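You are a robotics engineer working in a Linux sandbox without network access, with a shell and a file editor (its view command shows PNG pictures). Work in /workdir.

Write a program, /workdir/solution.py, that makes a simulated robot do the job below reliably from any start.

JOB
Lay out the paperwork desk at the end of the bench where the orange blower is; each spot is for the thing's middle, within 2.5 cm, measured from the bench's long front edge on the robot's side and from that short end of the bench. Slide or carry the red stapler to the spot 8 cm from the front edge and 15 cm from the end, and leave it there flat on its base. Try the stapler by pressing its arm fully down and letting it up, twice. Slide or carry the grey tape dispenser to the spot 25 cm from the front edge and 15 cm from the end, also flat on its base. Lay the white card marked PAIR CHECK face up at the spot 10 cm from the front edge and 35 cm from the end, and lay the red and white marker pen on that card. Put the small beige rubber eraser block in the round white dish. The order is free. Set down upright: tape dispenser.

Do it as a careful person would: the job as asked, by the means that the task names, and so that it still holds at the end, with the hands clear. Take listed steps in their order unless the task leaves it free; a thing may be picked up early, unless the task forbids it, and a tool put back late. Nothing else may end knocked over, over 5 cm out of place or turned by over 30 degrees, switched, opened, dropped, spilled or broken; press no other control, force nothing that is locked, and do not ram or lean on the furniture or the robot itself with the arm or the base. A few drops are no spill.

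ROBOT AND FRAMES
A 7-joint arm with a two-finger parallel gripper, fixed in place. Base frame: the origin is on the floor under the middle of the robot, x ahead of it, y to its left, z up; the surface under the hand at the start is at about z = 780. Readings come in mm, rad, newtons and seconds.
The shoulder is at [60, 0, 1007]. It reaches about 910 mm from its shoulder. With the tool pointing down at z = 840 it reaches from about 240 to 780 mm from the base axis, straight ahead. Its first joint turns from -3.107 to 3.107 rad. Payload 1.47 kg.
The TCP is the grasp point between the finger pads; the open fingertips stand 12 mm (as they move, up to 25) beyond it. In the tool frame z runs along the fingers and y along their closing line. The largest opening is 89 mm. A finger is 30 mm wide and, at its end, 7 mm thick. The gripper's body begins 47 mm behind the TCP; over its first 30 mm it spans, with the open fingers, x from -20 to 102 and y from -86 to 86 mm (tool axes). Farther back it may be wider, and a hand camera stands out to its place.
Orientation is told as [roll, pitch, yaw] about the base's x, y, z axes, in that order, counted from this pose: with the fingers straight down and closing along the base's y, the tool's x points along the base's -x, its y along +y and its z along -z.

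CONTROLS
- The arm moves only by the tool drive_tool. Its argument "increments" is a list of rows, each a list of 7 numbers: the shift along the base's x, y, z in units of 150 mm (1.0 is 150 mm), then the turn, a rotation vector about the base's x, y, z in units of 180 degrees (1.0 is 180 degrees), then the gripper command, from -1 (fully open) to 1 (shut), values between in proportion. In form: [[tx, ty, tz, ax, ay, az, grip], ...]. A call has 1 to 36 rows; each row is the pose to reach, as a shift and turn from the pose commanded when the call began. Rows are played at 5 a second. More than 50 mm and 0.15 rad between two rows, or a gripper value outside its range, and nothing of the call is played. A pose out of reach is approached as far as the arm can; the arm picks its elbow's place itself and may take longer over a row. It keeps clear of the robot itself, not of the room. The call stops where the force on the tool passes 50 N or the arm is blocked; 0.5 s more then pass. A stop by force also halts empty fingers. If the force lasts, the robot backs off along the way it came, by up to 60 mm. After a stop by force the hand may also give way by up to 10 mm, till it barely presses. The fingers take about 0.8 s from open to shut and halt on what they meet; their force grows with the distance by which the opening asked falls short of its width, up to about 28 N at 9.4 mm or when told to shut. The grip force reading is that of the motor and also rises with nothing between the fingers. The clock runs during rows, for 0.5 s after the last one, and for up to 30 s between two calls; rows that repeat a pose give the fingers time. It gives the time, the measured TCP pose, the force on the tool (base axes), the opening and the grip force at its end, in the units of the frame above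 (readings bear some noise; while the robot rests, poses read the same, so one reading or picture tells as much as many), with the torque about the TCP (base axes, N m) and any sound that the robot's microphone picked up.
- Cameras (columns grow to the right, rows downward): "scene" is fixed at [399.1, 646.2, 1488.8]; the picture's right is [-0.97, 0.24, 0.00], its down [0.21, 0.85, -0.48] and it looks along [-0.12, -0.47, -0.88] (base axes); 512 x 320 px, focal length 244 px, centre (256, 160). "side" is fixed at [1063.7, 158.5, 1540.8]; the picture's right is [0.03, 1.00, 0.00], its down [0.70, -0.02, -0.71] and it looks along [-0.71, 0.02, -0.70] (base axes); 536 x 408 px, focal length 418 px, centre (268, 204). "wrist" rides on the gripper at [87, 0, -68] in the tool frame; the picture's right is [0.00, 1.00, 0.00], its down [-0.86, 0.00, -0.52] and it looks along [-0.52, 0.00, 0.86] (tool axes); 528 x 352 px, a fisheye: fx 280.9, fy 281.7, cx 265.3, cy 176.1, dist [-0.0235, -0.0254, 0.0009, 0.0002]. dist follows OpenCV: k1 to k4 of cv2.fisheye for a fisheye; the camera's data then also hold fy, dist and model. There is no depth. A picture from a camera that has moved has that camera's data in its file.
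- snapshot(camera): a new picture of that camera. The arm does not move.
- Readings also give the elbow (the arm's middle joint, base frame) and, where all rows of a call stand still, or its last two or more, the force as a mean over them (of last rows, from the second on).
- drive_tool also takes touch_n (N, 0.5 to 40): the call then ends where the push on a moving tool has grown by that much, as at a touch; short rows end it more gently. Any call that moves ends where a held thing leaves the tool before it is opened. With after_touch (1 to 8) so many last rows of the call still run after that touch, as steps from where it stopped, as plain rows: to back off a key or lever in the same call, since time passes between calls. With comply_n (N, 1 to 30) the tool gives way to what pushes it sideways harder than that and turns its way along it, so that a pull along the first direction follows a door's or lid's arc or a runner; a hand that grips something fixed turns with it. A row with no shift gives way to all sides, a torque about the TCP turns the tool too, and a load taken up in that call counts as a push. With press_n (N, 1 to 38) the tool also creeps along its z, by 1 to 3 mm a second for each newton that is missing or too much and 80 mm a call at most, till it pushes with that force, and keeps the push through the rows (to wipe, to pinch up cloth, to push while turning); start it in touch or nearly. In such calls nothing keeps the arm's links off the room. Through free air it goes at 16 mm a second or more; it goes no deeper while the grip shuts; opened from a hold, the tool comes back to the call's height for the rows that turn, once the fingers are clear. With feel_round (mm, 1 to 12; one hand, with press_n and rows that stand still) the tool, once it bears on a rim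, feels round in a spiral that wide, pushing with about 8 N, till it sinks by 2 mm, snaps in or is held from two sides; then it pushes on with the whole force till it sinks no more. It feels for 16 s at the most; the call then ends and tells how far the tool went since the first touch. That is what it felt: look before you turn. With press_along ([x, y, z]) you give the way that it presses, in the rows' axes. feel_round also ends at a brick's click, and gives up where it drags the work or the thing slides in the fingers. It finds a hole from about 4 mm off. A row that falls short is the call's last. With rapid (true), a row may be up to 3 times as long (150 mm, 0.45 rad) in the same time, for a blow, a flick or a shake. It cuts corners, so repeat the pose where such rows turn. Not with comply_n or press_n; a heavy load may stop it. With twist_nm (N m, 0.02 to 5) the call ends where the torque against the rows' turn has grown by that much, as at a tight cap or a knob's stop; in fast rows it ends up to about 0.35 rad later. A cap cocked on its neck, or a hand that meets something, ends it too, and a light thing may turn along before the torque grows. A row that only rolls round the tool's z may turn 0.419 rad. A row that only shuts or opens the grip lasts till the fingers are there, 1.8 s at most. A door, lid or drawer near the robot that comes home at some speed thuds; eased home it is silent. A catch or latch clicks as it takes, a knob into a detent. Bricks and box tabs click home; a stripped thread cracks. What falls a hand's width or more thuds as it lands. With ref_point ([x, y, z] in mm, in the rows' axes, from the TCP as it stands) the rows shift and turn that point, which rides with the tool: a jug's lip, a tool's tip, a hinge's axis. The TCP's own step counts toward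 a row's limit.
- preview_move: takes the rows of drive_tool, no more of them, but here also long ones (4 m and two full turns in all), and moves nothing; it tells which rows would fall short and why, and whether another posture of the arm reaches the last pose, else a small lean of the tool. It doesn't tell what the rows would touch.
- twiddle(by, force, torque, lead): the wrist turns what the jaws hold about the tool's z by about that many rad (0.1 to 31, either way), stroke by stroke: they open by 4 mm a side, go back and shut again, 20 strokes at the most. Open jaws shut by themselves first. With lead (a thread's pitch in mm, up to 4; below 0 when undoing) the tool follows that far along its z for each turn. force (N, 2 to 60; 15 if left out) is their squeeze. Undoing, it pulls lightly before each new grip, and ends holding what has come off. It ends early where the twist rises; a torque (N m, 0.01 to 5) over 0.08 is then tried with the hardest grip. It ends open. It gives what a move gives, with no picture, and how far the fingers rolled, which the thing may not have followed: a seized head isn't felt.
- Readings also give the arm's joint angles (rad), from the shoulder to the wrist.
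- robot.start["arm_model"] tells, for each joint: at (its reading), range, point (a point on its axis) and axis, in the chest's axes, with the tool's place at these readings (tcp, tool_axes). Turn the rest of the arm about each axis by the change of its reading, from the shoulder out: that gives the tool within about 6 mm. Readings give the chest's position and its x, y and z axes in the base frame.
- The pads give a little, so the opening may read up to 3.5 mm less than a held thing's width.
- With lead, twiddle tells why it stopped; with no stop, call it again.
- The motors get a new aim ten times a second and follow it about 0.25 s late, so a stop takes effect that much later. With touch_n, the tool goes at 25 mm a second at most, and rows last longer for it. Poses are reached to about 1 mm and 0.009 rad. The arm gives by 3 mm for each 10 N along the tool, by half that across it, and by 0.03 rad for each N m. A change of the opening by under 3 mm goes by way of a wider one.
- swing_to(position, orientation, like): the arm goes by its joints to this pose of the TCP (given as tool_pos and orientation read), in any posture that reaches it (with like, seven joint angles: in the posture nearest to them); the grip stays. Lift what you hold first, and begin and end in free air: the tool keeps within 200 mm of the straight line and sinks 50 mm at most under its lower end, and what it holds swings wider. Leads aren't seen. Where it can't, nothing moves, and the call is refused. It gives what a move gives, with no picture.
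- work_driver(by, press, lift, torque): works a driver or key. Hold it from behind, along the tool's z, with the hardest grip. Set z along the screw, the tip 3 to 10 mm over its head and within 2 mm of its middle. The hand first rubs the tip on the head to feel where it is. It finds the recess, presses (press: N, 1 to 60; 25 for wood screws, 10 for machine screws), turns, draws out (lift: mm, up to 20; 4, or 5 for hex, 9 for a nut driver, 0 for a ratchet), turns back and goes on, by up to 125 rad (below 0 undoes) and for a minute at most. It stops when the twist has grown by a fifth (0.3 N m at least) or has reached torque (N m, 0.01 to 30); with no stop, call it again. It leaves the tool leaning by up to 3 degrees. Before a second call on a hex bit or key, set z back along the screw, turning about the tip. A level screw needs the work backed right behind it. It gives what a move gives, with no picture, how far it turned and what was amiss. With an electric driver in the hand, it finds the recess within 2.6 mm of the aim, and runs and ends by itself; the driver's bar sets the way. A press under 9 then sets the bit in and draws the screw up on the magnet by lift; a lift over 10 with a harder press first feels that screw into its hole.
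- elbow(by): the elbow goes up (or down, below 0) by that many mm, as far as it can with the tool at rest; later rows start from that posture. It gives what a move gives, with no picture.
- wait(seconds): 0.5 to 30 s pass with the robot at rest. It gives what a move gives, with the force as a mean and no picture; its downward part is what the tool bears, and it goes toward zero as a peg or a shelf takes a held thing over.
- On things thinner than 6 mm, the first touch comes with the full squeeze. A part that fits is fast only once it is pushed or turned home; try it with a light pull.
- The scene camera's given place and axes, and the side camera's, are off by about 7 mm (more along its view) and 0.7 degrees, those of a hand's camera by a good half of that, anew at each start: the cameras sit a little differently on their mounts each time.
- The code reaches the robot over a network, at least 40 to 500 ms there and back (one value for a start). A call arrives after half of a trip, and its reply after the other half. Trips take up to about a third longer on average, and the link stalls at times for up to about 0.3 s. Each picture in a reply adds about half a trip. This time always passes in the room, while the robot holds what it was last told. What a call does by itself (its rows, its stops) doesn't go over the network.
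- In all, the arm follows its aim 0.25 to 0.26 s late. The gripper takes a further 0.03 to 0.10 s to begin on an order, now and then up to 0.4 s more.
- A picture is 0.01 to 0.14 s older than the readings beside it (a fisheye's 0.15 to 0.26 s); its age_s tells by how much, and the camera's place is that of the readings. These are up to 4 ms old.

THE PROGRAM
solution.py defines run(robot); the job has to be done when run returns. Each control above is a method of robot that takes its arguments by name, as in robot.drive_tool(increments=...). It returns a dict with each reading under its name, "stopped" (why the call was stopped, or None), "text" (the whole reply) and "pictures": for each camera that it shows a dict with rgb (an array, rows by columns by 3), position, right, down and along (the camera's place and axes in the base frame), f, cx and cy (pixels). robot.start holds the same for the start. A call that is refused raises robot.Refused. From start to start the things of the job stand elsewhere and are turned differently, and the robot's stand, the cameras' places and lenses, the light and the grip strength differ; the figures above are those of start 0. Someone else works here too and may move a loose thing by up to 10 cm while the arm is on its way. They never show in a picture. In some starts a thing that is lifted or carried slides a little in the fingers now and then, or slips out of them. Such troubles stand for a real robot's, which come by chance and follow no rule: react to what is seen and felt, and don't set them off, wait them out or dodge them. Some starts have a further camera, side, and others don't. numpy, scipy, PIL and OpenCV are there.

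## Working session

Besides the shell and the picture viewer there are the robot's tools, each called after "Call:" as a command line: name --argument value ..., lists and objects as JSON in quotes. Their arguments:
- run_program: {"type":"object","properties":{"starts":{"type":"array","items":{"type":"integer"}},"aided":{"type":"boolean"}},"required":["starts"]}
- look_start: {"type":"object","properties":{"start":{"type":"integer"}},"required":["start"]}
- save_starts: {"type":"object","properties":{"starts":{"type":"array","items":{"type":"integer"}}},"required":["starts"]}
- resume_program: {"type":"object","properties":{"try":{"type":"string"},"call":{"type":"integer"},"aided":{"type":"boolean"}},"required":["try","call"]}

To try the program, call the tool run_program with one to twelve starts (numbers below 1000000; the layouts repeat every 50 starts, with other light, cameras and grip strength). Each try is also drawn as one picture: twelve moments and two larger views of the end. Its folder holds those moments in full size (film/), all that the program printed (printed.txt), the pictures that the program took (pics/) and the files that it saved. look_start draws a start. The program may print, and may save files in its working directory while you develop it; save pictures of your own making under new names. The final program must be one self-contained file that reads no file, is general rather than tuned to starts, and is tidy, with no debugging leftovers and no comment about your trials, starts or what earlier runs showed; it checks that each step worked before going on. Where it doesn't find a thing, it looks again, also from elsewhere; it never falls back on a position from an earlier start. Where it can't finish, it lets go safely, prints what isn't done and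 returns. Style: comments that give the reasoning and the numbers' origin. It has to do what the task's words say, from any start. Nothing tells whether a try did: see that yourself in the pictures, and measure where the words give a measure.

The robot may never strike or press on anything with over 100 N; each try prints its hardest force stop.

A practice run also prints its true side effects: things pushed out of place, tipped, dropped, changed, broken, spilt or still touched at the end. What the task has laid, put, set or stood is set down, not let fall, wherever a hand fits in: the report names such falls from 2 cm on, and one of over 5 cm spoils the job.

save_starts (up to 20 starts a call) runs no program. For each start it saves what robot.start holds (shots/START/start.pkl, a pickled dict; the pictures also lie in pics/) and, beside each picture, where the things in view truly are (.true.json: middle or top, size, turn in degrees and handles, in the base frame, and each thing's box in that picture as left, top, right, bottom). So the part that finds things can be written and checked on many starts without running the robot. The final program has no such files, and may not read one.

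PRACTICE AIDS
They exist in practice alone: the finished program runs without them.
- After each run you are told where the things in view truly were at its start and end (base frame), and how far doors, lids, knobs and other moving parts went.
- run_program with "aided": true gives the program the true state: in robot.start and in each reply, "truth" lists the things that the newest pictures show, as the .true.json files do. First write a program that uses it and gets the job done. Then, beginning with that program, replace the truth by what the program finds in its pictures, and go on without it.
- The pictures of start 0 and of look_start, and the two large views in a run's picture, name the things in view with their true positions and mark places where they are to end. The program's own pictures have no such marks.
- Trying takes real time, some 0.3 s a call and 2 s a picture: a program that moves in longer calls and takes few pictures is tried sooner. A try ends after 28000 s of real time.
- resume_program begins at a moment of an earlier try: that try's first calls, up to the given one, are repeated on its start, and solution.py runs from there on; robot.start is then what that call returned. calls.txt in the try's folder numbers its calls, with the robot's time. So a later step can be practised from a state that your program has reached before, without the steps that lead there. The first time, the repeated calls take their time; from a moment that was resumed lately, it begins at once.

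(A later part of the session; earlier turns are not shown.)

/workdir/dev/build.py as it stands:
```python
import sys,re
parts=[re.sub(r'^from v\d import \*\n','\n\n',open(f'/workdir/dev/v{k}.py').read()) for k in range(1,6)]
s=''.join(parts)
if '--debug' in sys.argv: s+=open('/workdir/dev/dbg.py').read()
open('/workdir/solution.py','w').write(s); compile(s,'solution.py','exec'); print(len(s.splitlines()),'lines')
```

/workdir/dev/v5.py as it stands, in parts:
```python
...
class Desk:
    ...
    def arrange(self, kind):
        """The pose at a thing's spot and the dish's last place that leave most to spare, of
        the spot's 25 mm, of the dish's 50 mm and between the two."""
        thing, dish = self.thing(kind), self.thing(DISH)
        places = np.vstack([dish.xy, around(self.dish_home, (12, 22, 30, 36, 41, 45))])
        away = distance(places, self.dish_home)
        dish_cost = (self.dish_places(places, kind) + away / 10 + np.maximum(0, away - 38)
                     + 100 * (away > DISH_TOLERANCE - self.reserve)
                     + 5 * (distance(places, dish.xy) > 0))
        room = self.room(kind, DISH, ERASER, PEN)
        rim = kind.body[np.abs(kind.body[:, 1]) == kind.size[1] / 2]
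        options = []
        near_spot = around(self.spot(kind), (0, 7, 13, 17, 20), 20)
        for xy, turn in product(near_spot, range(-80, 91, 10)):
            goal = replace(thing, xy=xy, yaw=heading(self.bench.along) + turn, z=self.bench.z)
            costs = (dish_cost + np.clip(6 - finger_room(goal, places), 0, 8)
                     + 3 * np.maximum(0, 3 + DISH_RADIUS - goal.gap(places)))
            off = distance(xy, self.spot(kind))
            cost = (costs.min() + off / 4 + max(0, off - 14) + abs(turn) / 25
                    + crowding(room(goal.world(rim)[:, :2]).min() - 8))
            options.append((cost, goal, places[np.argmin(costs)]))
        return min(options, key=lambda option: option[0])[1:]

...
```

Call:
run_program --starts '[45,95,145,195]' --aided true

```text
start 45: the program ran to its end; ended at 641 s after 308 calls; force stops 0; side effects: none; picture: runs/045_start45/film.png
truly, at the start (base frame, mm): stapler middle [413.0, -3.0, 796.0], turned -45.0 degrees; bench end top [254.0, 340.0, 780.0], turned -45.0 degrees; stapler arm middle [414.0, -4.0, 821.0], turned to -0.0 degrees (shut 0.0, open 9.0); tape dispenser middle [525.0, 67.0, 816.0], turned -45.0 degrees; check card middle [422.0, 160.0, 781.0], turned -45.0 degrees; marker pen middle [320.0, 315.0, 789.0], turned 148.0 degrees; crepe eraser middle [145.0, 533.0, 788.0], turned 80.0 degrees; dip dish top [247.0, 461.0, 788.0], turned -59.0 degrees; short end of the ankle strap middle [558.0, 235.0, 866.0]; short end of the ankle strap middle [622.0, 173.0, 866.0]; ankle strap middle [608.0, 238.0, 843.0]; parcel scale tare button middle [484.0, 314.0, 799.0], slid to -0.0 (shut 0.0, open 2.0); silver left shoe ankle chain middle [627.0, 248.0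, 827.0], turned to 0.0 degrees (shut -70.0, open 70.0); left party shoe middle [634.0, 302.0, 834.0], turned -41.0 degrees; silver right shoe ankle chain middle [651.0, 224.0, 827.0], turned to 0.0 degrees (shut -70.0, open 70.0); ankle strap middle [670.0, 170.0, 841.0]
truly, at the end (base frame, mm): stapler middle [413.0, -3.0, 796.0], turned -45.0 degrees; bench end top [254.0, 340.0, 780.0], turned -45.0 degrees; stapler arm middle [414.0, -4.0, 821.0], turned to -0.0 degrees (shut 0.0, open 9.0); tape dispenser middle [231.0, 443.0, 816.0], turned -44.0 degrees; check card middle [420.0, 160.0, 781.0], turned -45.0 degrees; marker pen middle [320.0, 315.0, 789.0], turned 148.0 degrees; crepe eraser middle [282.0, 495.0, 796.0], turned 65.0 degrees; dip dish top [282.0, 495.0, 788.0], turned -69.0 degrees; dipping dish middle [282.0, 495.0, 803.0], turned -69.0 degrees; heat dial middle [355.0, 617.0, 840.0], turned to -45.0 degrees (shut -45.0, open 45.0); blower switch middle [410.0, 565.0, 836.0], turned to -12.0 degrees (shut -12.0, open 12.0); blower head middle [443.0, 656.0, 945.0], turned to -0.0 degrees (shut -30.0, open 25.0); hot-air blower middle [420.0, 633.0, 872.0], turned -45.0 degrees; parcel scale middle [505.0, 414.0, 789.0], turned -45.0 degrees; parcel scale tare button middle [484.0, 314.0, 799.0], slid to -0.0 (shut 0.0, open 2.0); short end of the ankle strap middle [558.0, 235.0, 866.0]
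truly, parts that move: stapler arm turns from 0 (shut) to 9 (open) degrees: -0 at the start, -0 to -0 on the way, -0 at the end; parcel scale tare button slides from 0 (shut) to 2 (open) mm: -0 at the start, -0 to -0 on the way, -0 at the end; silver left shoe ankle chain turns from -70 (shut) to 70 (open) degrees: 0 at the start, 0 to 0 on the way, 0 at the end; silver right shoe ankle chain turns from -70 (shut) to 70 (open) degrees: 0 at the start, 0 to 0 on the way, 0 at the end; heat dial turns from -45 (shut) to 45 (open) degrees: -45 at the start, -45 to -45 on the way, -45 at the end; blower switch turns from -12 (shut) to 12 (open) degrees: -12 at the start, -12 to -12 on the way, -12 at the end; blower head turns from -30 (shut) to 25 (open) degrees: -0 at the start, -0 to -0 on the way, -0 at the end
erase NF[9]eras tape dish NF[22]dish NF[24]dish NF[27]dish tape dish NF[44]dish NF[46]dish NF[52]dish NF[54]dish <the desk is laid out> | STOPs 0
off: [446.8, 23.4, 147.5] pen 184 eraser 0 dish 48.8
cpu 37 pictures 62

start 95: the program ran to its end; ended at 765 s after 350 calls; force stops 0; side effects: none; picture: runs/045_start95/film.png
truly, at the start (base frame, mm): stapler middle [413.0, -3.0, 796.0], turned -45.0 degrees; bench end top [254.0, 340.0, 780.0], turned -45.0 degrees; stapler arm middle [414.0, -4.0, 821.0], turned to -0.0 degrees (shut 0.0, open 9.0); tape dispenser middle [525.0, 67.0, 816.0], turned -45.0 degrees; check card middle [422.0, 160.0, 781.0], turned -45.0 degrees; marker pen middle [320.0, 315.0, 789.0], turned 148.0 degrees; crepe eraser middle [145.0, 533.0, 788.0], turned 80.0 degrees; dip dish top [247.0, 461.0, 788.0], turned -59.0 degrees; parcel scale tare button middle [484.0, 314.0, 799.0], slid to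 -0.0 (shut 0.0, open 2.0); blower switch middle [410.0, 565.0, 836.0], turned to -12.0 degrees (shut -12.0, open 12.0); dipping dish middle [247.0, 461.0, 803.0], turned -59.0 degrees; parcel scale middle [505.0, 414.0, 789.0], turned -45.0 degrees; blower head middle [443.0, 656.0, 945.0], turned to -0.0 degrees (shut -30.0, open 25.0); heat dial middle [355.0, 617.0, 840.0], turned to -45.0 degrees (shut -45.0, open 45.0); ankle strap middle [608.0, 238.0, 843.0]; hot-air blower middle [420.0, 633.0, 872.0], turned -45.0 degrees
truly, at the end (base frame, mm): stapler middle [413.0, -3.0, 796.0], turned -45.0 degrees; bench end top [254.0, 340.0, 780.0], turned -45.0 degrees; stapler arm middle [414.0, -4.0, 821.0], turned to -0.0 degrees (shut 0.0, open 9.0); tape dispenser middle [230.0, 444.0, 816.0], turned -44.0 degrees; check card middle [420.0, 160.0, 781.0], turned -45.0 degrees; marker pen middle [320.0, 315.0, 789.0], turned 148.0 degrees; crepe eraser middle [284.0, 498.0, 796.0], turned 69.0 degrees; dip dish top [282.0, 496.0, 788.0], turned -65.0 degrees; dipping dish middle [282.0, 496.0, 803.0], turned -65.0 degrees; heat dial middle [355.0, 617.0, 840.0], turned to -45.0 degrees (shut -45.0, open 45.0); blower switch middle [410.0, 565.0, 836.0], turned to -12.0 degrees (shut -12.0, open 12.0); blower head middle [443.0, 656.0, 945.0], turned to -0.0 degrees (shut -30.0, open 25.0); hot-air blower middle [420.0, 633.0, 872.0], turned -45.0 degrees; parcel scale middle [505.0, 414.0, 789.0], turned -45.0 degrees; parcel scale tare button middle [484.0, 314.0, 799.0], slid to -0.0 (shut 0.0, open 2.0); short end of the ankle strap middle [558.0, 235.0, 866.0]
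truly, parts that move: stapler arm turns from 0 (shut) to 9 (open) degrees: -0 at the start, -0 to -0 on the way, -0 at the end; parcel scale tare button slides from 0 (shut) to 2 (open) mm: -0 at the start, -0 to -0 on the way, -0 at the end; blower switch turns from -12 (shut) to 12 (open) degrees: -12 at the start, -12 to -12 on the way, -12 at the end; blower head turns from -30 (shut) to 25 (open) degrees: -0 at the start, -0 to -0 on the way, -0 at the end; heat dial turns from -45 (shut) to 45 (open) degrees: -45 at the start, -45 to -45 on the way, -45 at the end; silver left shoe ankle chain turns from -70 (shut) to 70 (open) degrees: 0 at the start, 0 to 0 on the way, 0 at the end; silver right shoe ankle chain turns from -70 (shut) to 70 (open) degrees: 0 at the start, 0 to 0 on the way, 0 at the end
erase tape dish NF[19]dish NF[21]dish tape dish NF[39]dish NF[41]dish tape dish NF[59]dish NF[61]dish <the desk is laid out> | STOPs 0
off: [446.8, 23.4, 147.5] pen 184 eraser 3 dish 49.5
cpu 45 pictures 72

start 145: the program ran to its end; ended at 567 s after 272 calls; force stops 0; side effects: none; picture: runs/045_start145/film.png
truly, at the start (base frame, mm): stapler middle [413.0, -3.0, 796.0], turned -45.0 degrees; bench end top [254.0, 340.0, 780.0], turned -45.0 degrees; stapler arm middle [414.0, -4.0, 821.0], turned to -0.0 degrees (shut 0.0, open 9.0); tape dispenser middle [525.0, 67.0, 816.0], turned -45.0 degrees; check card middle [422.0, 160.0, 781.0], turned -45.0 degrees; marker pen middle [320.0, 315.0, 789.0], turned 148.0 degrees; crepe eraser middle [145.0, 533.0, 788.0], turned 80.0 degrees; dip dish top [247.0, 461.0, 788.0], turned -59.0 degrees; dipping dish middle [247.0, 461.0, 803.0], turned -59.0 degrees; heat dial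 middle [355.0, 617.0, 840.0], turned to -45.0 degrees (shut -45.0, open 45.0); blower switch middle [410.0, 565.0, 836.0], turned to -12.0 degrees (shut -12.0, open 12.0); blower head middle [443.0, 656.0, 945.0], turned to -0.0 degrees (shut -30.0, open 25.0)
truly, at the end (base frame, mm): stapler middle [413.0, -3.0, 796.0], turned -45.0 degrees; bench end top [254.0, 340.0, 780.0], turned -45.0 degrees; stapler arm middle [414.0, -4.0, 821.0], turned to -0.0 degrees (shut 0.0, open 9.0); tape dispenser middle [229.0, 445.0, 816.0], turned -44.0 degrees; check card middle [418.0, 162.0, 781.0], turned -45.0 degrees; marker pen middle [320.0, 315.0, 789.0], turned 148.0 degrees; crepe eraser middle [282.0, 498.0, 796.0], turned 68.0 degrees; dip dish top [282.0, 496.0, 788.0], turned -65.0 degrees; dipping dish middle [282.0, 496.0, 803.0], turned -65.0 degrees; heat dial middle [355.0, 617.0, 840.0], turned to -45.0 degrees (shut -45.0, open 45.0); blower switch middle [410.0, 565.0, 836.0], turned to -12.0 degrees (shut -12.0, open 12.0); blower head middle [443.0, 656.0, 945.0], turned to -0.0 degrees (shut -30.0, open 25.0); hot-air blower middle [420.0, 633.0, 872.0], turned -45.0 degrees; parcel scale middle [505.0, 414.0, 789.0], turned -45.0 degrees; parcel scale tare button middle [484.0, 314.0, 799.0], slid to -0.0 (shut 0.0, open 2.0); short end of the ankle strap middle [558.0, 235.0, 866.0]
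truly, parts that move: stapler arm turns from 0 (shut) to 9 (open) degrees: -0 at the start, -0 to -0 on the way, -0 at the end; heat dial turns from -45 (shut) to 45 (open) degrees: -45 at the start, -45 to -45 on the way, -45 at the end; blower switch turns from -12 (shut) to 12 (open) degrees: -12 at the start, -12 to -12 on the way, -12 at the end; blower head turns from -30 (shut) to 25 (open) degrees: -0 at the start, -0 to -0 on the way, -0 at the end; parcel scale tare button slides from 0 (shut) to 2 (open) mm: -0 at the start, -0 to -0 on the way, -0 at the end; silver left shoe ankle chain turns from -70 (shut) to 70 (open) degrees: 0 at the start, 0 to 0 on the way, 0 at the end; silver right shoe ankle chain turns from -70 (shut) to 70 (open) degrees: 0 at the start, 0 to 0 on the way, 0 at the end
erase tape dish NF[19]dish NF[21]dish tape dish NF[39]dish NF[41]dish <the desk is laid out> | STOPs 0
off: [446.8, 23.5, 144.9] pen 182 eraser 2 dish 49.5
cpu 34 pictures 55

start 195: the program ran to its end; ended at 930 s after 390 calls; force stops 0; side effects: none; picture: runs/045_start195/film.png
truly, at the start (base frame, mm): stapler middle [413.0, -3.0, 796.0], turned -45.0 degrees; bench end top [254.0, 340.0, 780.0], turned -45.0 degrees; stapler arm middle [414.0, -4.0, 821.0], turned to -0.0 degrees (shut 0.0, open 9.0); tape dispenser middle [525.0, 67.0, 816.0], turned -45.0 degrees; check card middle [422.0, 160.0, 781.0], turned -45.0 degrees; marker pen middle [320.0, 315.0, 789.0], turned 148.0 degrees; crepe eraser middle [145.0, 533.0, 788.0], turned 80.0 degrees; dip dish top [247.0, 461.0, 788.0], turned -59.0 degrees; dipping dish middle [247.0, 461.0, 803.0], turned -59.0 degrees
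truly, at the end (base frame, mm): stapler middle [413.0, -3.0, 796.0], turned -45.0 degrees; bench end top [254.0, 340.0, 780.0], turned -45.0 degrees; stapler arm middle [414.0, -4.0, 821.0], turned to -0.0 degrees (shut 0.0, open 9.0); tape dispenser middle [230.0, 445.0, 816.0], turned -44.0 degrees; check card middle [420.0, 160.0, 781.0], turned -45.0 degrees; marker pen middle [320.0, 315.0, 789.0], turned 148.0 degrees; crepe eraser middle [282.0, 494.0, 796.0], turned 66.0 degrees; dip dish top [283.0, 495.0, 788.0], turned -68.0 degrees; dipping dish middle [283.0, 495.0, 803.0], turned -68.0 degrees; heat dial middle [355.0, 617.0, 840.0], turned to -45.0 degrees (shut -45.0, open 45.0); blower switch middle [410.0, 565.0, 836.0], turned to -12.0 degrees (shut -12.0, open 12.0); blower head middle [443.0, 656.0, 945.0], turned to -0.0 degrees (shut -30.0, open 25.0); hot-air blower middle [420.0, 633.0, 872.0], turned -45.0 degrees; parcel scale middle [505.0, 414.0, 789.0], turned -45.0 degrees; parcel scale tare button middle [484.0, 314.0, 799.0], slid to -0.0 (shut 0.0, open 2.0); short end of the ankle strap middle [558.0, 235.0, 866.0]
truly, parts that move: stapler arm turns from 0 (shut) to 9 (open) degrees: -0 at the start, -0 to -0 on the way, -0 at the end; heat dial turns from -45 (shut) to 45 (open) degrees: -45 at the start, -45 to -45 on the way, -45 at the end; blower switch turns from -12 (shut) to 12 (open) degrees: -12 at the start, -12 to -12 on the way, -12 at the end; blower head turns from -30 (shut) to 25 (open) degrees: -0 at the start, -0 to -0 on the way, -0 at the end; parcel scale tare button slides from 0 (shut) to 2 (open) mm: -0 at the start, -0 to -0 on the way, -0 at the end; silver left shoe ankle chain turns from -70 (shut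) to 70 (open) degrees: 0 at the start, 0 to 0 on the way, 0 at the end; silver right shoe ankle chain turns from -70 (shut) to 70 (open) degrees: 0 at the start, 0 to 0 on the way, 0 at the end
erase tape <the tape dispenser has slipped> tape dish tape dish tape dish NF[61]dish <the desk is laid out> | STOPs 0
off: [446.8, 22.8, 147.5] pen 184 eraser 1 dish 49.5
cpu 46 pictures 74
```

```bash
cd /workdir; for s in 45 95 145 195; do echo == $s; grep -h "drag_dish\|about to\|fit.*tape disp\|approach ('dish" runs/045_start$s/dbg.txt | sed -e "s/np.float64//g; s/'home'.*//; s/x=0 tips=29 width=52 opening=30//" | cut -c1-150 | awk '/about to stand/{f=1} f'; done
```

```text
== 45
about to stand the tape dispenser on its spot
   approach ('dish', ' cost=2 turn=-0 tilt=-16 y=0 firm=1', 'clear', 60.4)
   drag_dish ('aim', (80.32), 'lag', array([2.5 , 0.24]), 'yaw', 0, 'away', (79.6), 'disp', (481.27), 'reserve', 3.0, 
    fit[18] tape dispenser [626, 169] yaw-45 s0.76 err [ 0.4 -0.4] 0 z36
    fit[19] tape dispenser [626, 170] yaw-45 s0.67 err [ 1.1 -0.3] 0 z36
    fit[20] tape dispenser [148, 230] yaw-45 s0.87 err [ 0.4 -0.6] -0 z36
about to draw the dish back to its place
   approach ('dish', ' cost=2 turn=15 tilt=-16 y=0 firm=1', 'clear', 13.7)
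   drag_dish ('aim', (49.17), 'lag', array([-2.96, -1.63]), 'yaw', 15, 'away', (53.06), 'disp', (19.68), 'reserve', (0.35), 
   approach ('dish', ' cost=2 turn=15 tilt=-16 y=0 firm=1', 'clear', 9.0)
   drag_dish ('aim', (45.94), 'lag', array([-1.5 , -1.26]), 'yaw', 15, 'away', (47.32), 'disp', (19.68), 'reserve', (0.35), 
    fit[34] tape dispenser [145, 224] yaw-43 s0.78 err [-1.1  1. ] 1 z36
about to stand the tape dispenser on its spot
   approach ('dish', ' cost=2 turn=-0 tilt=-16 y=0 firm=1', 'clear', 4.8)
   drag_dish ('aim', (79.04), 'lag', array([1.7, 0.5]), 'yaw', 0, 'away', (77.9), 'disp', (26.33), 'reserve', (0.35), 
    fit[40] tape dispenser [145, 225] yaw-43 s0.66 err [-0.5  1.1] 1 z36
    fit[41] tape dispenser [146, 225] yaw-44 s0.50 err [0.6 0.7] 0 z36
    fit[42] tape dispenser [151, 230] yaw-45 s0.68 err [-0.3  0.8] -0 z36
about to draw the dish back to its place
   approach ('dish', ' cost=2 turn=15 tilt=-16 y=0 firm=1', 'clear', 13.6)
   drag_dish ('aim', (49.17), 'lag', array([-2.48, -2.47]), 'yaw', 15, 'away', (52.96), 'disp', (19.76), 'reserve', (0.35), 
   approach ('dish', ' cost=2 turn=15 tilt=-16 y=0 firm=1', 'clear', 8.7)
   drag_dish ('aim', (45.67), 'lag', array([-3.43, -2.82]), 'yaw', 15, 'away', (49.76), 'disp', (19.76), 'reserve', (0.35), 
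   approach ('dish', ' cost=2 turn=15 tilt=-16 y=0 firm=1', 'clear', 6.0)
   drag_dish ('aim', (44.76), 'lag', array([-3.73, -2.87]), 'yaw', 15, 'away', (48.9), 'disp', (19.76), 'reserve', (0.35), 
    fit[59] tape dispenser [150, 226] yaw-44 s0.79 err [-1.1  0.9] 0 z36
== 95
about to stand the tape dispenser on its spot
   approach ('dish', ' cost=2 turn=-0 tilt=-16 y=0 firm=1', 'clear', 60.4)
   drag_dish ('aim', (80.32), 'lag', array([1.6 , 0.86]), 'yaw', 0, 'away', (79.35), 'disp', (481.58), 'reserve', 3.0, 
    fit[15] tape dispenser [625, 169] yaw-45 s0.73 err [ 1.  -1.4] 0 z36
    fit[16] tape dispenser [625, 169] yaw-45 s0.63 err [ 1.2 -1.6] 0 z36
    fit[17] tape dispenser [148, 229] yaw-45 s0.81 err [ 0.8 -2.6] 0 z36
about to draw the dish back to its place
   approach ('dish', ' cost=2 turn=15 tilt=-16 y=0 firm=1', 'clear', 9.0)
   drag_dish ('aim', (49.12), 'lag', array([-4.34, -0.95]), 'yaw', 15, 'away', (52.78), 'disp', (20.82), 'reserve', (0.38), 
   approach ('dish', ' cost=2 turn=15 tilt=-16 y=0 firm=1', 'clear', 9.3)
   drag_dish ('aim', (45.45), 'lag', array([-3.57, -0.89]), 'yaw', 15, 'away', (48.47), 'disp', (20.82), 'reserve', (0.38), 
    fit[29] tape dispenser [145, 225] yaw-44 s0.77 err [ 0.8 -0.7] 1 z36
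about to stand the tape dispenser on its spot
   approach ('dish', ' cost=2 turn=15 tilt=-16 y=0 firm=1', 'clear', 9.4)
   drag_dish ('aim', (79.86), 'lag', array([1.55, 2.15]), 'yaw', 15, 'away', (77.32), 'disp', (25.58), 'reserve', (0.38), 
    fit[35] tape dispenser [144, 226] yaw-45 s0.69 err [0.8 0.5] 0 z36
    fit[36] tape dispenser [145, 226] yaw-44 s0.56 err [ 1.6 -0.1] 1 z36
    fit[37] tape dispenser [147, 232] yaw-45 s0.70 err [0.3 0.5] -0 z36
about to draw the dish back to its place
   approach ('dish', ' cost=2 turn=15 tilt=-16 y=0 firm=1', 'clear', 8.9)
   drag_dish ('aim', (49.15), 'lag', array([-3.81, -0.42]), 'yaw', 15, 'away', (52.33), 'disp', (18.37), 'reserve', (0.37), 
   approach ('dish', ' cost=2 turn=15 tilt=-16 y=0 firm=1', 'clear', 8.1)
   drag_dish ('aim', (46.22), 'lag', array([-3.15, -0.32]), 'yaw', 15, 'away', (48.49), 'disp', (18.37), 'reserve', (0.37), 
    fit[49] tape dispenser [146, 225] yaw-43 s0.73 err [ 0.7 -0.6] -0 z36
about to stand the tape dispenser on its spot
   approach ('dish', ' cost=2 turn=-0 tilt=-16 y=0 firm=1', 'clear', 4.4)
   drag_dish ('aim', (79.59), 'lag', array([0.41, 1.71]), 'yaw', 0, 'away', (78.16), 'disp', (25.34), 'reserve', (0.37), 
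    fit[55] tape dispenser [145, 226] yaw-43 s0.72 err [0.3 0.8] -0 z36
    fit[56] tape dispenser [146, 226] yaw-43 s0.55 err [1.5 0.3] -0 z36
    fit[57] tape dispenser [149, 231] yaw-45 s0.69 err [0.8 0.5] -0 z36
about to draw the dish back to its place
   approach ('dish', ' cost=2 turn=15 tilt=-16 y=0 firm=1', 'clear', 13.2)
   drag_dish ('aim', (49.08), 'lag', array([-3.81, -0.85]), 'yaw', 15, 'away', (52.85), 'disp', (19.23), 'reserve', (0.41), 
   approach ('dish', ' cost=2 turn=15 tilt=-16 y=0 firm=1', 'clear', 8.6)
   drag_dish ('aim', (45.84), 'lag', array([-3.61, -1.11]), 'yaw', 15, 'away', (49.35), 'disp', (19.23), 'reserve', (0.41), 
    fit[69] tape dispenser [149, 226] yaw-44 s0.79 err [ 0.6 -0.5] 0 z36
== 145
about to stand the tape dispenser on its spot
   approach ('dish', ' cost=2 turn=0 tilt=-16 y=0 firm=1', 'clear', 60.4)
   drag_dish ('aim', (80.32), 'lag', array([1.97, 0.35]), 'yaw', 0, 'away', (79.13), 'disp', (481.53), 'reserve', 3.0, 
    fit[15] tape dispenser [626, 168] yaw-45 s0.74 err [ 1.1 -0.7] 0 z36
    fit[16] tape dispenser [626, 169] yaw-45 s0.70 err [ 1.6 -0.7] 0 z36
    fit[17] tape dispenser [146, 231] yaw-45 s0.85 err [ 1.1 -0.3] 0 z36
about to draw the dish back to its place
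   approach ('dish', ' cost=2 turn=15 tilt=-16 y=0 firm=1', 'clear', 13.6)
   drag_dish ('aim', (49.17), 'lag', array([-4.25, -1.78]), 'yaw', 15, 'away', (53.88), 'disp', (19.61), 'reserve', (0.35), 
   approach ('dish', ' cost=2 turn=15 tilt=-16 y=0 firm=1', 'clear', 9.4)
   drag_dish ('aim', (44.95), 'lag', array([-4.15, -1.92]), 'yaw', 15, 'away', (49.29), 'disp', (19.61), 'reserve', (0.35), 
    fit[29] tape dispenser [143, 226] yaw-44 s0.78 err [-0.6  1. ] -0 z36
about to stand the tape dispenser on its spot
   approach ('dish', ' cost=2 turn=0 tilt=-16 y=0 firm=1', 'clear', 5.0)
   drag_dish ('aim', (77.05), 'lag', array([0.52, 0.43]), 'yaw', 0, 'away', (76.39), 'disp', (25.4), 'reserve', (0.35), 
    fit[35] tape dispenser [143, 226] yaw-44 s0.70 err [-0.6  1.7] -0 z36
    fit[36] tape dispenser [144, 227] yaw-44 s0.58 err [0.9 1.6] 0 z36
    fit[37] tape dispenser [148, 232] yaw-45 s0.71 err [0.3 1. ] 0 z36
about to draw the dish back to its place
   approach ('dish', ' cost=2 turn=15 tilt=-16 y=0 firm=1', 'clear', 12.7)
   drag_dish ('aim', (49.06), 'lag', array([-3.11, -1.54]), 'yaw', 15, 'away', (51.63), 'disp', (18.27), 'reserve', (0.43), 
   approach ('dish', ' cost=2 turn=15 tilt=-16 y=0 firm=1', 'clear', 7.1)
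   drag_dish ('aim', (45.78), 'lag', array([-3.31, -1.9 ]), 'yaw', 15, 'away', (49.81), 'disp', (18.27), 'reserve', (0.43), 
   approach ('dish', ' cost=2 turn=15 tilt=-16 y=0 firm=1', 'clear', 6.1)
   drag_dish ('aim', (45.39), 'lag', array([-3.59, -2.28]), 'yaw', 15, 'away', (49.21), 'disp', (18.27), 'reserve', (0.43), 
    fit[52] tape dispenser [148, 226] yaw-43 s0.78 err [0.  0.3] 1 z36
== 195
about to stand the tape dispenser on its spot
   approach ('dish', ' cost=2 turn=0 tilt=-16 y=0 firm=1', 'clear', 60.7)
   drag_dish ('aim', (81.0), 'lag', array([ 2.6 , -0.04]), 'yaw', 0, 'away', (78.75), 'disp', (481.85), 'reserve', 3.0, 
    fit[15] tape dispenser [626, 169] yaw-45 s0.73 err [ 0.8 -0.1] 0 z36
    fit[16] tape dispenser [626, 170] yaw-45 s0.60 err [ 1.4 -0.2] 0 z36
    fit[17] tape dispenser [626, 169] yaw-45 s0.74 err [ 0.2 -0.4] 0 z36
about to stand the tape dispenser on its spot
    fit[18] tape dispenser [626, 170] yaw-45 s0.72 err [ 0.4 -0.2] 0 z36
    fit[19] tape dispenser [627, 170] yaw-44 s0.59 err [ 0.6 -0.3] 1 z36
    fit[20] tape dispenser [146, 232] yaw-45 s0.84 err [-0.  -0.3] -0 z36
about to draw the dish back to its place
   approach ('dish', ' cost=2 turn=15 tilt=-16 y=0 firm=1', 'clear', 11.7)
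   drag_dish ('aim', (49.18), 'lag', array([-2.9 , -2.07]), 'yaw', 15, 'away', (52.96), 'disp', (18.72), 'reserve', (0.35), 
   approach ('dish', ' cost=2 turn=15 tilt=-16 y=0 firm=1', 'clear', 7.6)
   drag_dish ('aim', (45.66), 'lag', array([-2.81, -1.96]), 'yaw', 15, 'away', (49.32), 'disp', (18.72), 'reserve', (0.35), 
    fit[30] tape dispenser [143, 226] yaw-45 s0.78 err [-1.2  0.2] 0 z36
about to stand the tape dispenser on its spot
   approach ('dish', ' cost=2 turn=15 tilt=-16 y=0 firm=1', 'clear', 9.0)
   drag_dish ('aim', (80.58), 'lag', array([3.14, 0.8 ]), 'yaw', 15, 'away', (77.74), 'disp', (25.29), 'reserve', (0.35), 
    fit[36] tape dispenser [143, 226] yaw-44 s0.67 err [-0.8  0.9] 1 z36
    fit[37] tape dispenser [144, 226] yaw-44 s0.59 err [-0.5  0.8] 1 z36
    fit[38] tape dispenser [149, 233] yaw-45 s0.67 err [-1.   1.1] -0 z36
about to draw the dish back to its place
   approach ('dish', ' cost=1 turn=30 tilt=-8 y=0 firm=1', 'clear', 13.7)
   drag_dish ('aim', (49.18), 'lag', array([-2.78, -2.05]), 'yaw', 30, 'away', (52.21), 'disp', (17.25), 'reserve', (0.35), 
   approach ('dish', ' cost=1 turn=30 tilt=-8 y=0 firm=1', 'clear', 13.8)
   drag_dish ('aim', (45.76), 'lag', array([-4.32, -2.5 ]), 'yaw', 30, 'away', (50.86), 'disp', (17.25), 'reserve', (0.35), 
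   approach ('dish', ' cost=1 turn=30 tilt=-8 y=0 firm=1', 'clear', 12.4)
   drag_dish ('aim', (44.37), 'lag', array([-3.49, -2.5 ]), 'yaw', 30, 'away', (48.49), 'disp', (17.25), 'reserve', (0.35), 
    fit[51] tape dispenser [148, 225] yaw-43 s0.75 err [-1.   0.7] -0 z36
about to stand the tape dispenser on its spot
   approach ('dish', ' cost=2 turn=15 tilt=-16 y=0 firm=1', 'clear', 7.5)
   drag_dish ('aim', (79.51), 'lag', array([3.25, 0.59]), 'yaw', 15, 'away', (76.2), 'disp', (24.72), 'reserve', (0.35), 
    fit[57] tape dispenser [148, 226] yaw-43 s0.67 err [-0.8  1.2] 0 z36
    fit[58] tape dispenser [147, 225] yaw-43 s0.62 err [-1.6  1.4] -0 z36
    fit[59] tape dispenser [149, 231] yaw-45 s0.67 err [-0.5  1.2] 0 z36
about to draw the dish back to its place
   approach ('dish', ' cost=1 turn=30 tilt=-8 y=0 firm=1', 'clear', 14.6)
   drag_dish ('aim', (49.18), 'lag', array([-3.11, -2.05]), 'yaw', 30, 'away', (52.31), 'disp', (18.99), 'reserve', (0.35), 
   approach ('dish', ' cost=1 turn=30 tilt=-8 y=0 firm=1', 'clear', 14.7)
   drag_dish ('aim', (45.53), 'lag', array([-4.16, -2.12]), 'yaw', 30, 'away', (49.55), 'disp', (18.99), 'reserve', (0.35), 
    fit[71] tape dispenser [148, 227] yaw-44 s0.78 err [-1.1  0.7] 0 z36
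```

```bash
cd /workdir/dev; sed -i 's/near_spot = around(self.spot(kind), (0, 7, 13, 17, 20), 20)/near_spot = around(self.spot(kind), (0, 7, 13, 17, 20))/' v5.py; grep -n "near_spot =" v5.py; cp v4.py v4_h.py; cp v5.py v5_h.py; python build.py --debug
```

```text
561:        near_spot = around(self.spot(kind), (0, 7, 13, 17, 20))
1861 lines
```

Call:
run_program --starts '[245,96,48,81,64]' --aided true

```text
start 245: the program ran to its end; ended at 613 s after 297 calls; force stops 0; side effects: none; picture: runs/046_start245/film.png
truly, at the start (base frame, mm): stapler middle [413.0, -3.0, 796.0], turned -45.0 degrees; bench end top [254.0, 340.0, 780.0], turned -45.0 degrees; stapler arm middle [414.0, -4.0, 821.0], turned to -0.0 degrees (shut 0.0, open 9.0); tape dispenser middle [525.0, 67.0, 816.0], turned -45.0 degrees; check card middle [422.0, 160.0, 781.0], turned -45.0 degrees; marker pen middle [320.0, 315.0, 789.0], turned 148.0 degrees; crepe eraser middle [145.0, 533.0, 788.0], turned 80.0 degrees; dip dish top [247.0, 461.0, 788.0], turned -59.0 degrees; dipping dish middle [247.0, 461.0, 803.0], turned -59.0 degrees; parcel scale tare button middle [484.0, 314.0, 799.0], slid to -0.0 (shut 0.0, open 2.0); short end of the ankle strap middle [558.0, 235.0, 866.0]; blower switch middle [410.0, 565.0, 836.0], turned to -12.0 degrees (shut -12.0, open 12.0); parcel scale middle [505.0, 414.0, 789.0], turned -45.0 degrees; heat dial middle [355.0, 617.0, 840.0], turned to -45.0 degrees (shut -45.0, open 45.0); blower head middle [443.0, 656.0, 945.0], turned to -0.0 degrees (shut -30.0, open 25.0); ankle strap middle [608.0, 238.0, 843.0]
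truly, at the end (base frame, mm): stapler middle [128.0, 339.0, 796.0], turned -45.0 degrees; bench end top [254.0, 340.0, 780.0], turned -45.0 degrees; stapler arm middle [129.0, 338.0, 821.0], turned to -0.0 degrees (shut 0.0, open 9.0); tape dispenser middle [272.0, 465.0, 816.0], turned 103.0 degrees; check card middle [286.0, 214.0, 781.0], turned -46.0 degrees; marker pen middle [286.0, 214.0, 791.0], turned 134.0 degrees; crepe eraser middle [203.0, 451.0, 796.0], turned 81.0 degrees; dip dish top [201.0, 449.0, 788.0], turned -54.0 degrees; dipping dish middle [201.0, 449.0, 803.0], turned -54.0 degrees; heat dial middle [355.0, 617.0, 840.0], turned to -45.0 degrees (shut -45.0, open 45.0); blower switch middle [410.0, 565.0, 836.0], turned to -12.0 degrees (shut -12.0, open 12.0); blower head middle [443.0, 656.0, 945.0], turned to -0.0 degrees (shut -30.0, open 25.0); parcel scale tare button middle [484.0, 314.0, 799.0], slid to -0.0 (shut 0.0, open 2.0); hot-air blower middle [420.0, 633.0, 872.0], turned -45.0 degrees; parcel scale middle [505.0, 414.0, 789.0], turned -45.0 degrees; short end of the ankle strap middle [558.0, 235.0, 866.0]
truly, parts that move: stapler arm turns from 0 (shut) to 9 (open) degrees: -0 at the start, -0 to 9 on the way, -0 at the end; parcel scale tare button slides from 0 (shut) to 2 (open) mm: -0 at the start, -0 to -0 on the way, -0 at the end; blower switch turns from -12 (shut) to 12 (open) degrees: -12 at the start, -12 to -12 on the way, -12 at the end; heat dial turns from -45 (shut) to 45 (open) degrees: -45 at the start, -45 to -45 on the way, -45 at the end; blower head turns from -30 (shut) to 25 (open) degrees: -0 at the start, -0 to -0 on the way, -0 at the end; silver left shoe ankle chain turns from -70 (shut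) to 70 (open) degrees: 0 at the start, 0 to 0 on the way, 0 at the end; silver right shoe ankle chain turns from -70 (shut) to 70 (open) degrees: 0 at the start, 0 to 0 on the way, 0 at the end
erase NF[9]eras tape <the tape dispenser has slipped> tape stapl <the stapler has slipped> stapl stapl dish card card pen <the desk is laid out> | STOPs 0
off: [1.6, 25.5, 3.9] pen 0 eraser 3 dish 47.5
cpu 34 pictures 58

start 96: the program ran to its end; ended at 461 s after 207 calls; force stops 0; side effects: dip dish was pushed out of place; picture: runs/046_start96/film.png
truly, at the start (base frame, mm): stapler middle [681.0, 174.0, 796.0], turned -45.0 degrees; bench end top [396.0, 340.0, 780.0], turned -45.0 degrees; stapler arm middle [682.0, 173.0, 821.0], turned to -0.0 degrees (shut 0.0, open 9.0); tape dispenser middle [709.0, 7.0, 816.0], turned -45.0 degrees; check card middle [594.0, 156.0, 781.0], turned -45.0 degrees; marker pen middle [495.0, 325.0, 789.0], turned 159.0 degrees; crepe eraser middle [367.0, 577.0, 788.0], turned -39.0 degrees; dip dish top [392.0, 458.0, 788.0], turned -118.0 degrees
truly, at the end (base frame, mm): stapler middle [269.0, 340.0, 796.0], turned -45.0 degrees; bench end top [396.0, 340.0, 780.0], turned -45.0 degrees; stapler arm middle [270.0, 339.0, 821.0], turned to -0.0 degrees (shut 0.0, open 9.0); tape dispenser middle [379.0, 469.0, 816.0], turned 85.0 degrees; check card middle [428.0, 213.0, 781.0], turned -48.0 degrees; marker pen middle [429.0, 213.0, 791.0], turned 132.0 degrees; crepe eraser middle [458.0, 410.0, 796.0], turned -46.0 degrees; dip dish top [457.0, 411.0, 788.0], turned -113.0 degrees; dipping dish middle [457.0, 411.0, 803.0], turned -113.0 degrees; blower switch middle [551.0, 566.0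, 836.0], turned to -12.0 degrees (shut -12.0, open 12.0); parcel scale tare button middle [625.0, 314.0, 799.0], slid to -0.0 (shut 0.0, open 2.0); heat dial middle [497.0, 618.0, 840.0], turned to -45.0 degrees (shut -45.0, open 45.0); parcel scale middle [647.0, 414.0, 789.0], turned -45.0 degrees; blower head middle [585.0, 656.0, 945.0], turned to -0.0 degrees (shut -30.0, open 25.0); hot-air blower middle [562.0, 633.0, 872.0], turned -45.0 degrees; short end of the ankle strap middle [700.0, 235.0, 866.0]
truly, parts that move: stapler arm turns from 0 (shut) to 9 (open) degrees: -0 at the start, -0 to 9 on the way, -0 at the end; heat dial turns from -45 (shut) to 45 (open) degrees: -45 at the start, -45 to -45 on the way, -45 at the end; parcel scale tare button slides from 0 (shut) to 2 (open) mm: -0 at the start, -0 to -0 on the way, -0 at the end; silver right shoe ankle chain turns from -70 (shut) to 70 (open) degrees: 0 at the start, 0 to 0 on the way, 0 at the end; silver left shoe ankle chain turns from -70 (shut) to 70 (open) degrees: 0 at the start, 0 to 0 on the way, 0 at the end; blower head turns from -30 (shut) to 25 (open) degrees: -0 at the start, -0 to -0 on the way, -0 at the end; blower switch turns from -12 (shut) to 12 (open) degrees: -12 at the start, -12 to -12 on the way, -12 at the end
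erase tape stapl stapl stapl card card card pen <the desk is laid out> | STOPs 0
off: [0.3, 13.3, 3.7] pen 1 eraser 1 dish 80.2
cpu 29 pictures 46

start 48: the program ran to its end; ended at 447 s after 175 calls; force stops 0; side effects: none; picture: runs/046_start48/film.png
truly, at the start (base frame, mm): stapler middle [393.0, 4.0, 796.0], turned -45.0 degrees; bench end top [325.0, 269.0, 780.0], turned -45.0 degrees; stapler arm middle [394.0, 3.0, 821.0], turned to -0.0 degrees (shut 0.0, open 9.0); tape dispenser middle [633.0, -24.0, 816.0], turned -45.0 degrees; check card middle [496.0, 93.0, 781.0], turned -45.0 degrees; marker pen middle [486.0, 191.0, 789.0], turned 135.0 degrees; crepe eraser middle [258.0, 408.0, 788.0], turned -150.0 degrees; dip dish top [377.0, 455.0, 788.0], turned 51.0 degrees; dipping dish middle [377.0, 455.0, 803.0], turned 51.0 degrees; heat dial middle [426.0, 547.0, 840.0], turned to -45.0 degrees (shut -45.0, open 45.0); blower switch middle [480.0, 495.0, 836.0], turned to -12.0 degrees (shut -12.0, open 12.0); blower head middle [514.0, 585.0, 945.0], turned to -0.0 degrees (shut -30.0, open 25.0); hot-air blower middle [491.0, 562.0, 872.0], turned -45.0 degrees
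truly, at the end (base frame, mm): stapler middle [198.0, 269.0, 796.0], turned -45.0 degrees; bench end top [325.0, 269.0, 780.0], turned -45.0 degrees; stapler arm middle [199.0, 268.0, 821.0], turned to -0.0 degrees (shut 0.0, open 9.0); tape dispenser middle [307.0, 385.0, 816.0], turned -45.0 degrees; check card middle [356.0, 144.0, 781.0], turned -49.0 degrees; marker pen middle [358.0, 144.0, 791.0], turned 131.0 degrees; crepe eraser middle [375.0, 454.0, 796.0], turned 15.0 degrees; dip dish top [377.0, 455.0, 788.0], turned 51.0 degrees; dipping dish middle [377.0, 455.0, 803.0], turned 51.0 degrees; heat dial middle [426.0, 547.0, 840.0], turned to -45.0 degrees (shut -45.0, open 45.0); blower switch middle [480.0, 495.0, 836.0], turned to -12.0 degrees (shut -12.0, open 12.0); blower head middle [514.0, 585.0, 945.0], turned to -0.0 degrees (shut -30.0, open 25.0); hot-air blower middle [491.0, 562.0, 872.0], turned -45.0 degrees; parcel scale middle [576.0, 343.0, 789.0], turned -45.0 degrees; parcel scale tare button middle [554.0, 243.0, 799.0], slid to -0.0 (shut 0.0, open 2.0); short end of the ankle strap middle [629.0, 164.0, 866.0]
truly, parts that move: stapler arm turns from 0 (shut) to 9 (open) degrees: -0 at the start, -0 to 9 on the way, -0 at the end; heat dial turns from -45 (shut) to 45 (open) degrees: -45 at the start, -45 to -45 on the way, -45 at the end; blower switch turns from -12 (shut) to 12 (open) degrees: -12 at the start, -12 to -12 on the way, -12 at the end; blower head turns from -30 (shut) to 25 (open) degrees: -0 at the start, -0 to -0 on the way, -0 at the end; parcel scale tare button slides from 0 (shut) to 2 (open) mm: -0 at the start, -0 to -0 on the way, -0 at the end; silver left shoe ankle chain turns from -70 (shut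) to 70 (open) degrees: 0 at the start, 0 to 0 on the way, 0 at the end; silver right shoe ankle chain turns from -70 (shut) to 70 (open) degrees: 0 at the start, 0 to 0 on the way, 0 at the end; top drawer slides from 0 (shut) to 315 (open) mm: 0 at the start, 0 to 0 on the way, 0 at the end
erase tape stapl stapl card card NF[25]card pen <the desk is laid out> | STOPs 0
off: [0.3, 11.7, 3.5] pen 2 eraser 2 dish 0.0
cpu 27 pictures 40

start 81: the program ran to its end; ended at 524 s after 248 calls; force stops 0; side effects: none; picture: runs/046_start81/film.png
truly, at the start (base frame, mm): stapler middle [614.0, 161.0, 796.0], turned -45.0 degrees; bench end top [325.0, 340.0, 780.0], turned -45.0 degrees; stapler arm middle [615.0, 160.0, 821.0], turned to -0.0 degrees (shut 0.0, open 9.0); tape dispenser middle [635.0, 46.0, 816.0], turned -45.0 degrees; check card middle [523.0, 156.0, 781.0], turned -45.0 degrees; marker pen middle [445.0, 304.0, 789.0], turned -45.0 degrees; crepe eraser middle [364.0, 262.0, 788.0], turned 38.0 degrees; dip dish top [312.0, 453.0, 788.0], turned 41.0 degrees; dipping dish middle [312.0, 453.0, 803.0], turned 41.0 degrees; heat dial middle [426.0, 617.0, 840.0], turned to -45.0 degrees (shut -45.0, open 45.0)
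truly, at the end (base frame, mm): stapler middle [198.0, 340.0, 796.0], turned -45.0 degrees; bench end top [325.0, 340.0, 780.0], turned -45.0 degrees; stapler arm middle [199.0, 339.0, 821.0], turned to -0.0 degrees (shut 0.0, open 9.0); tape dispenser middle [333.0, 473.0, 816.0], turned -44.0 degrees; check card middle [352.0, 214.0, 781.0], turned -35.0 degrees; marker pen middle [351.0, 211.0, 791.0], turned -35.0 degrees; crepe eraser middle [281.0, 420.0, 796.0], turned 48.0 degrees; dip dish top [279.0, 421.0, 788.0], turned 44.0 degrees; dipping dish middle [279.0, 421.0, 803.0], turned 44.0 degrees; heat dial middle [426.0, 617.0, 840.0], turned to -45.0 degrees (shut -45.0, open 45.0); blower switch middle [480.0, 566.0, 836.0], turned to -12.0 degrees (shut -12.0, open 12.0); parcel scale tare button middle [554.0, 314.0, 799.0], slid to -0.0 (shut 0.0, open 2.0); parcel scale middle [576.0, 414.0, 789.0], turned -45.0 degrees; blower head middle [514.0, 656.0, 945.0], turned to -0.0 degrees (shut -30.0, open 25.0); hot-air blower middle [491.0, 633.0, 872.0], turned -45.0 degrees; short end of the ankle strap middle [629.0, 235.0, 866.0]
truly, parts that move: stapler arm turns from 0 (shut) to 9 (open) degrees: -0 at the start, -0 to 9 on the way, -0 at the end; heat dial turns from -45 (shut) to 45 (open) degrees: -45 at the start, -45 to -45 on the way, -45 at the end; blower switch turns from -12 (shut) to 12 (open) degrees: -12 at the start, -12 to -12 on the way, -12 at the end; blower head turns from -30 (shut) to 25 (open) degrees: -0 at the start, -0 to -0 on the way, -0 at the end; parcel scale tare button slides from 0 (shut) to 2 (open) mm: -0 at the start, -0 to -0 on the way, -0 at the end; silver left shoe ankle chain turns from -70 (shut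) to 70 (open) degrees: 0 at the start, 0 to 0 on the way, 0 at the end; silver right shoe ankle chain turns from -70 (shut) to 70 (open) degrees: 0 at the start, 0 to 0 on the way, 0 at the end; top drawer slides from 0 (shut) to 315 (open) mm: 0 at the start, 0 to 0 on the way, 0 at the end
erase tape <the tape dispenser has slipped> tape stapl stapl stapl NF[28]stap NF[30]stap dish card card card pen <the desk is laid out> | STOPs 0
off: [0.3, 19.8, 1.8] pen 3 eraser 2 dish 46.0
cpu 35 pictures 56

start 64: the program ran to its end; ended at 471 s after 224 calls; force stops 0; side effects: none; picture: runs/046_start64/film.png
truly, at the start (base frame, mm): stapler middle [484.0, 35.0, 796.0], turned -45.0 degrees; bench end top [325.0, 340.0, 780.0], turned -45.0 degrees; stapler arm middle [485.0, 34.0, 821.0], turned to -0.0 degrees (shut 0.0, open 9.0); tape dispenser middle [690.0, 2.0, 816.0], turned -45.0 degrees; check card middle [587.0, 119.0, 781.0], turned -45.0 degrees; marker pen middle [445.0, 304.0, 789.0], turned -45.0 degrees; crepe eraser middle [445.0, 474.0, 788.0], turned -45.0 degrees; dip dish top [310.0, 453.0, 788.0], turned 23.0 degrees; dipping dish middle [310.0, 453.0, 803.0], turned 23.0 degrees; blower switch middle [480.0, 566.0, 836.0], turned to -12.0 degrees (shut -12.0, open 12.0); heat dial middle [426.0, 617.0, 840.0], turned to -45.0 degrees (shut -45.0, open 45.0); parcel scale tare button middle [554.0, 314.0, 799.0], slid to -0.0 (shut 0.0, open 2.0); blower head middle [514.0, 656.0, 945.0], turned to -0.0 degrees (shut -30.0, open 25.0); parcel scale middle [576.0, 414.0, 789.0], turned -45.0 degrees; short end of the ankle strap middle [629.0, 235.0, 866.0]; hot-air blower middle [491.0, 633.0, 872.0], turned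 -45.0 degrees
truly, at the end (base frame, mm): stapler middle [199.0, 339.0, 796.0], turned -45.0 degrees; bench end top [325.0, 340.0, 780.0], turned -45.0 degrees; stapler arm middle [200.0, 338.0, 821.0], turned to -0.0 degrees (shut 0.0, open 9.0); tape dispenser middle [331.0, 474.0, 816.0], turned -45.0 degrees; check card middle [356.0, 215.0, 781.0], turned -46.0 degrees; marker pen middle [356.0, 213.0, 791.0], turned -46.0 degrees; crepe eraser middle [276.0, 420.0, 796.0], turned -46.0 degrees; dip dish top [278.0, 419.0, 788.0], turned 23.0 degrees; dipping dish middle [278.0, 419.0, 803.0], turned 23.0 degrees; heat dial middle [426.0, 617.0, 840.0], turned to -45.0 degrees (shut -45.0, open 45.0); blower switch middle [480.0, 566.0, 836.0], turned to -12.0 degrees (shut -12.0, open 12.0); parcel scale tare button middle [554.0, 314.0, 799.0], slid to -0.0 (shut 0.0, open 2.0); parcel scale middle [576.0, 414.0, 789.0], turned -45.0 degrees; blower head middle [514.0, 656.0, 945.0], turned to -0.0 degrees (shut -30.0, open 25.0); hot-air blower middle [491.0, 633.0, 872.0], turned -45.0 degrees; short end of the ankle strap middle [629.0, 235.0, 866.0]
truly, parts that move: stapler arm turns from 0 (shut) to 9 (open) degrees: -0 at the start, -0 to 9 on the way, -0 at the end; blower switch turns from -12 (shut) to 12 (open) degrees: -12 at the start, -12 to -12 on the way, -12 at the end; heat dial turns from -45 (shut) to 45 (open) degrees: -45 at the start, -45 to -45 on the way, -45 at the end; parcel scale tare button slides from 0 (shut) to 2 (open) mm: -0 at the start, -0 to -0 on the way, -0 at the end; blower head turns from -30 (shut) to 25 (open) degrees: -0 at the start, -0 to -0 on the way, -0 at the end; silver left shoe ankle chain turns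 from -70 (shut) to 70 (open) degrees: 0 at the start, 0 to 0 on the way, 0 at the end; silver right shoe ankle chain turns from -70 (shut) to 70 (open) degrees: 0 at the start, 0 to 0 on the way, 0 at the end; top drawer slides from 0 (shut) to 315 (open) mm: 0 at the start, 0 to 0 on the way, 0 at the end
erase erase tape stapl stapl dish card card card pen <the desk is laid out> | STOPs 0
off: [1.6, 19.0, 3.5] pen 2 eraser 2 dish 46.7
cpu 30 pictures 49
```

```bash
cd /workdir; grep -h "drag_dish\|about to\|fit.* dish\|arrange\|approach ('dish" runs/046_start96/dbg.txt | sed -e "s/np.float64//g; s/x=0 tips=29 width=52 opening=30//" | cut -c1-200; echo; grep -h "drag_dish\|about to\|fit.*tape disp\|arrange\|approach ('dish\|slipped" runs/046_start245/dbg.txt | sed -e "s/np.float64//g; s/'home'.*//; s/x=0 tips=29 width=52 opening=30//" | cut -c1-150; grep "fit.* dish" runs/046_start245/dbg.txt | sed -n '2p;$p'
```

```text
    fit[6] dish [153, 251] yaw0 s0.95 err [-0.3  0.9] 0 z23
    fit[7] dish [153, 251] yaw0 s1.00 err [-0.6  0.8] 0 z23
about to put the eraser in the dish
    fit[10] dish [195, 253] yaw0 s1.00 err [-0.5  0.1] 0 z23
about to stand the tape dispenser on its spot
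   arrange ([137, 250], -95, 'dish', [234, 264], 'home', [195, 253], 'gap', 10)
    fit[12] dish [194, 252] yaw0 s0.80 err [-1.8 -0.1] 0 z23
    fit[13] dish [195, 253] yaw0 s0.67 err [-0.7 -0.5] 0 z23
   approach ('dish', ' cost=0 turn=-225 tilt=0 y=0 firm=1', 'clear', 47.6)
    fit[14] dish [233, 264] yaw0 s1.00 err [0.5 0.4] 0 z23
   drag_dish ('aim', (41.0), 'lag', array([ 0.25, -0.48]), 'yaw', -225, 'away', (40.22), 'disp', (554.41), 'reserve', 3.0, 'home', array([422.51, 431.14]), 'dish', array([457.55, 411.38]))
about to stand the stapler on its spot
   arrange ([150, 80], -45, 'dish', [233, 264], 'home', [195, 253], 'gap', 120)
about to stand the stapler on its spot
   arrange ([150, 80], -45, 'dish', [233, 264], 'home', [195, 253], 'gap', 120)
about to press the stapler twice
about to lay the card on its spot
about to lay the card on its spot
about to lay the card on its spot
about to lay the pen on the card
    fit[44] dish [233, 264] yaw0 s1.00 err [0.6 0.5] 0 z23

    fit[6] tape dispenser [624, 168] yaw-45 s0.63 err [ 0.5 -0.9] -0 z36
about to put the eraser in the dish
about to stand the tape dispenser on its spot
   arrange ([160, 267], -75, 'dish', [126, 211], 
   approach ('dish', ' cost=0 turn=-105 tilt=0 y=0 firm=1', 'clear', 24.5)
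   drag_dish ('aim', (77.0), 'lag', array([-1.48,  0.53]), 'yaw', -105, 'away', (75.66), 'disp', (481.25), 'reserve', 3.0, 
    fit[18] tape dispenser [625, 168] yaw-45 s0.74 err [ 0.8 -1.2] 0 z36
    fit[19] tape dispenser [625, 169] yaw-45 s0.63 err [ 1.2 -1.5] 0 z36
the tape dispenser has slipped
    fit[20] tape dispenser [625, 165] yaw-45 s0.71 err [ 0.7 -1.4] 0 z36
about to stand the tape dispenser on its spot
   arrange ([160, 267], -75, 'dish', [126, 211], 
    fit[21] tape dispenser [625, 165] yaw-45 s0.75 err [ 0.7 -1.6] 0 z36
    fit[22] tape dispenser [625, 165] yaw-45 s0.67 err [ 1.  -1.9] 0 z36
    fit[23] tape dispenser [162, 268] yaw105 s0.83 err [0.9 0.6] -0 z36
about to stand the stapler on its spot
   arrange ([150, 80], -45, 'dish', [126, 211], 
the stapler has slipped
about to stand the stapler on its spot
   arrange ([150, 80], -45, 'dish', [126, 211], 
about to press the stapler twice
about to draw the dish back to its place
   approach ('dish', ' cost=0 turn=-150 tilt=0 y=0 firm=1', 'clear', 31.8)
   drag_dish ('aim', (49.03), 'lag', array([1.95, 1.93]), 'yaw', -150, 'away', (50.56), 'disp', (21.68), 'reserve', (0.45), 
   approach ('dish', ' cost=0 turn=-150 tilt=0 y=0 firm=1', 'clear', 16.9)
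   drag_dish ('aim', (46.67), 'lag', array([2.24, 3.1 ]), 'yaw', -150, 'away', (49.62), 'disp', (21.68), 'reserve', (0.45), 
   approach ('dish', ' cost=0 turn=-150 tilt=0 y=0 firm=1', 'clear', 16.0)
   drag_dish ('aim', (46.12), 'lag', array([1.66, 2.95]), 'yaw', -150, 'away', (48.64), 'disp', (21.68), 'reserve', (0.45), 
about to lay the card on its spot
about to lay the card on its spot
about to lay the pen on the card
    fit[55] tape dispenser [164, 270] yaw103 s0.79 err [ 0.6 -1.3] -0 z36
    fit[7] dish [149, 250] yaw0 s1.00 err [ 0.6 -0.8] 0 z23
    fit[56] dish [124, 208] yaw0 s0.79 err [-0.4 -0.9] 0 z23
```

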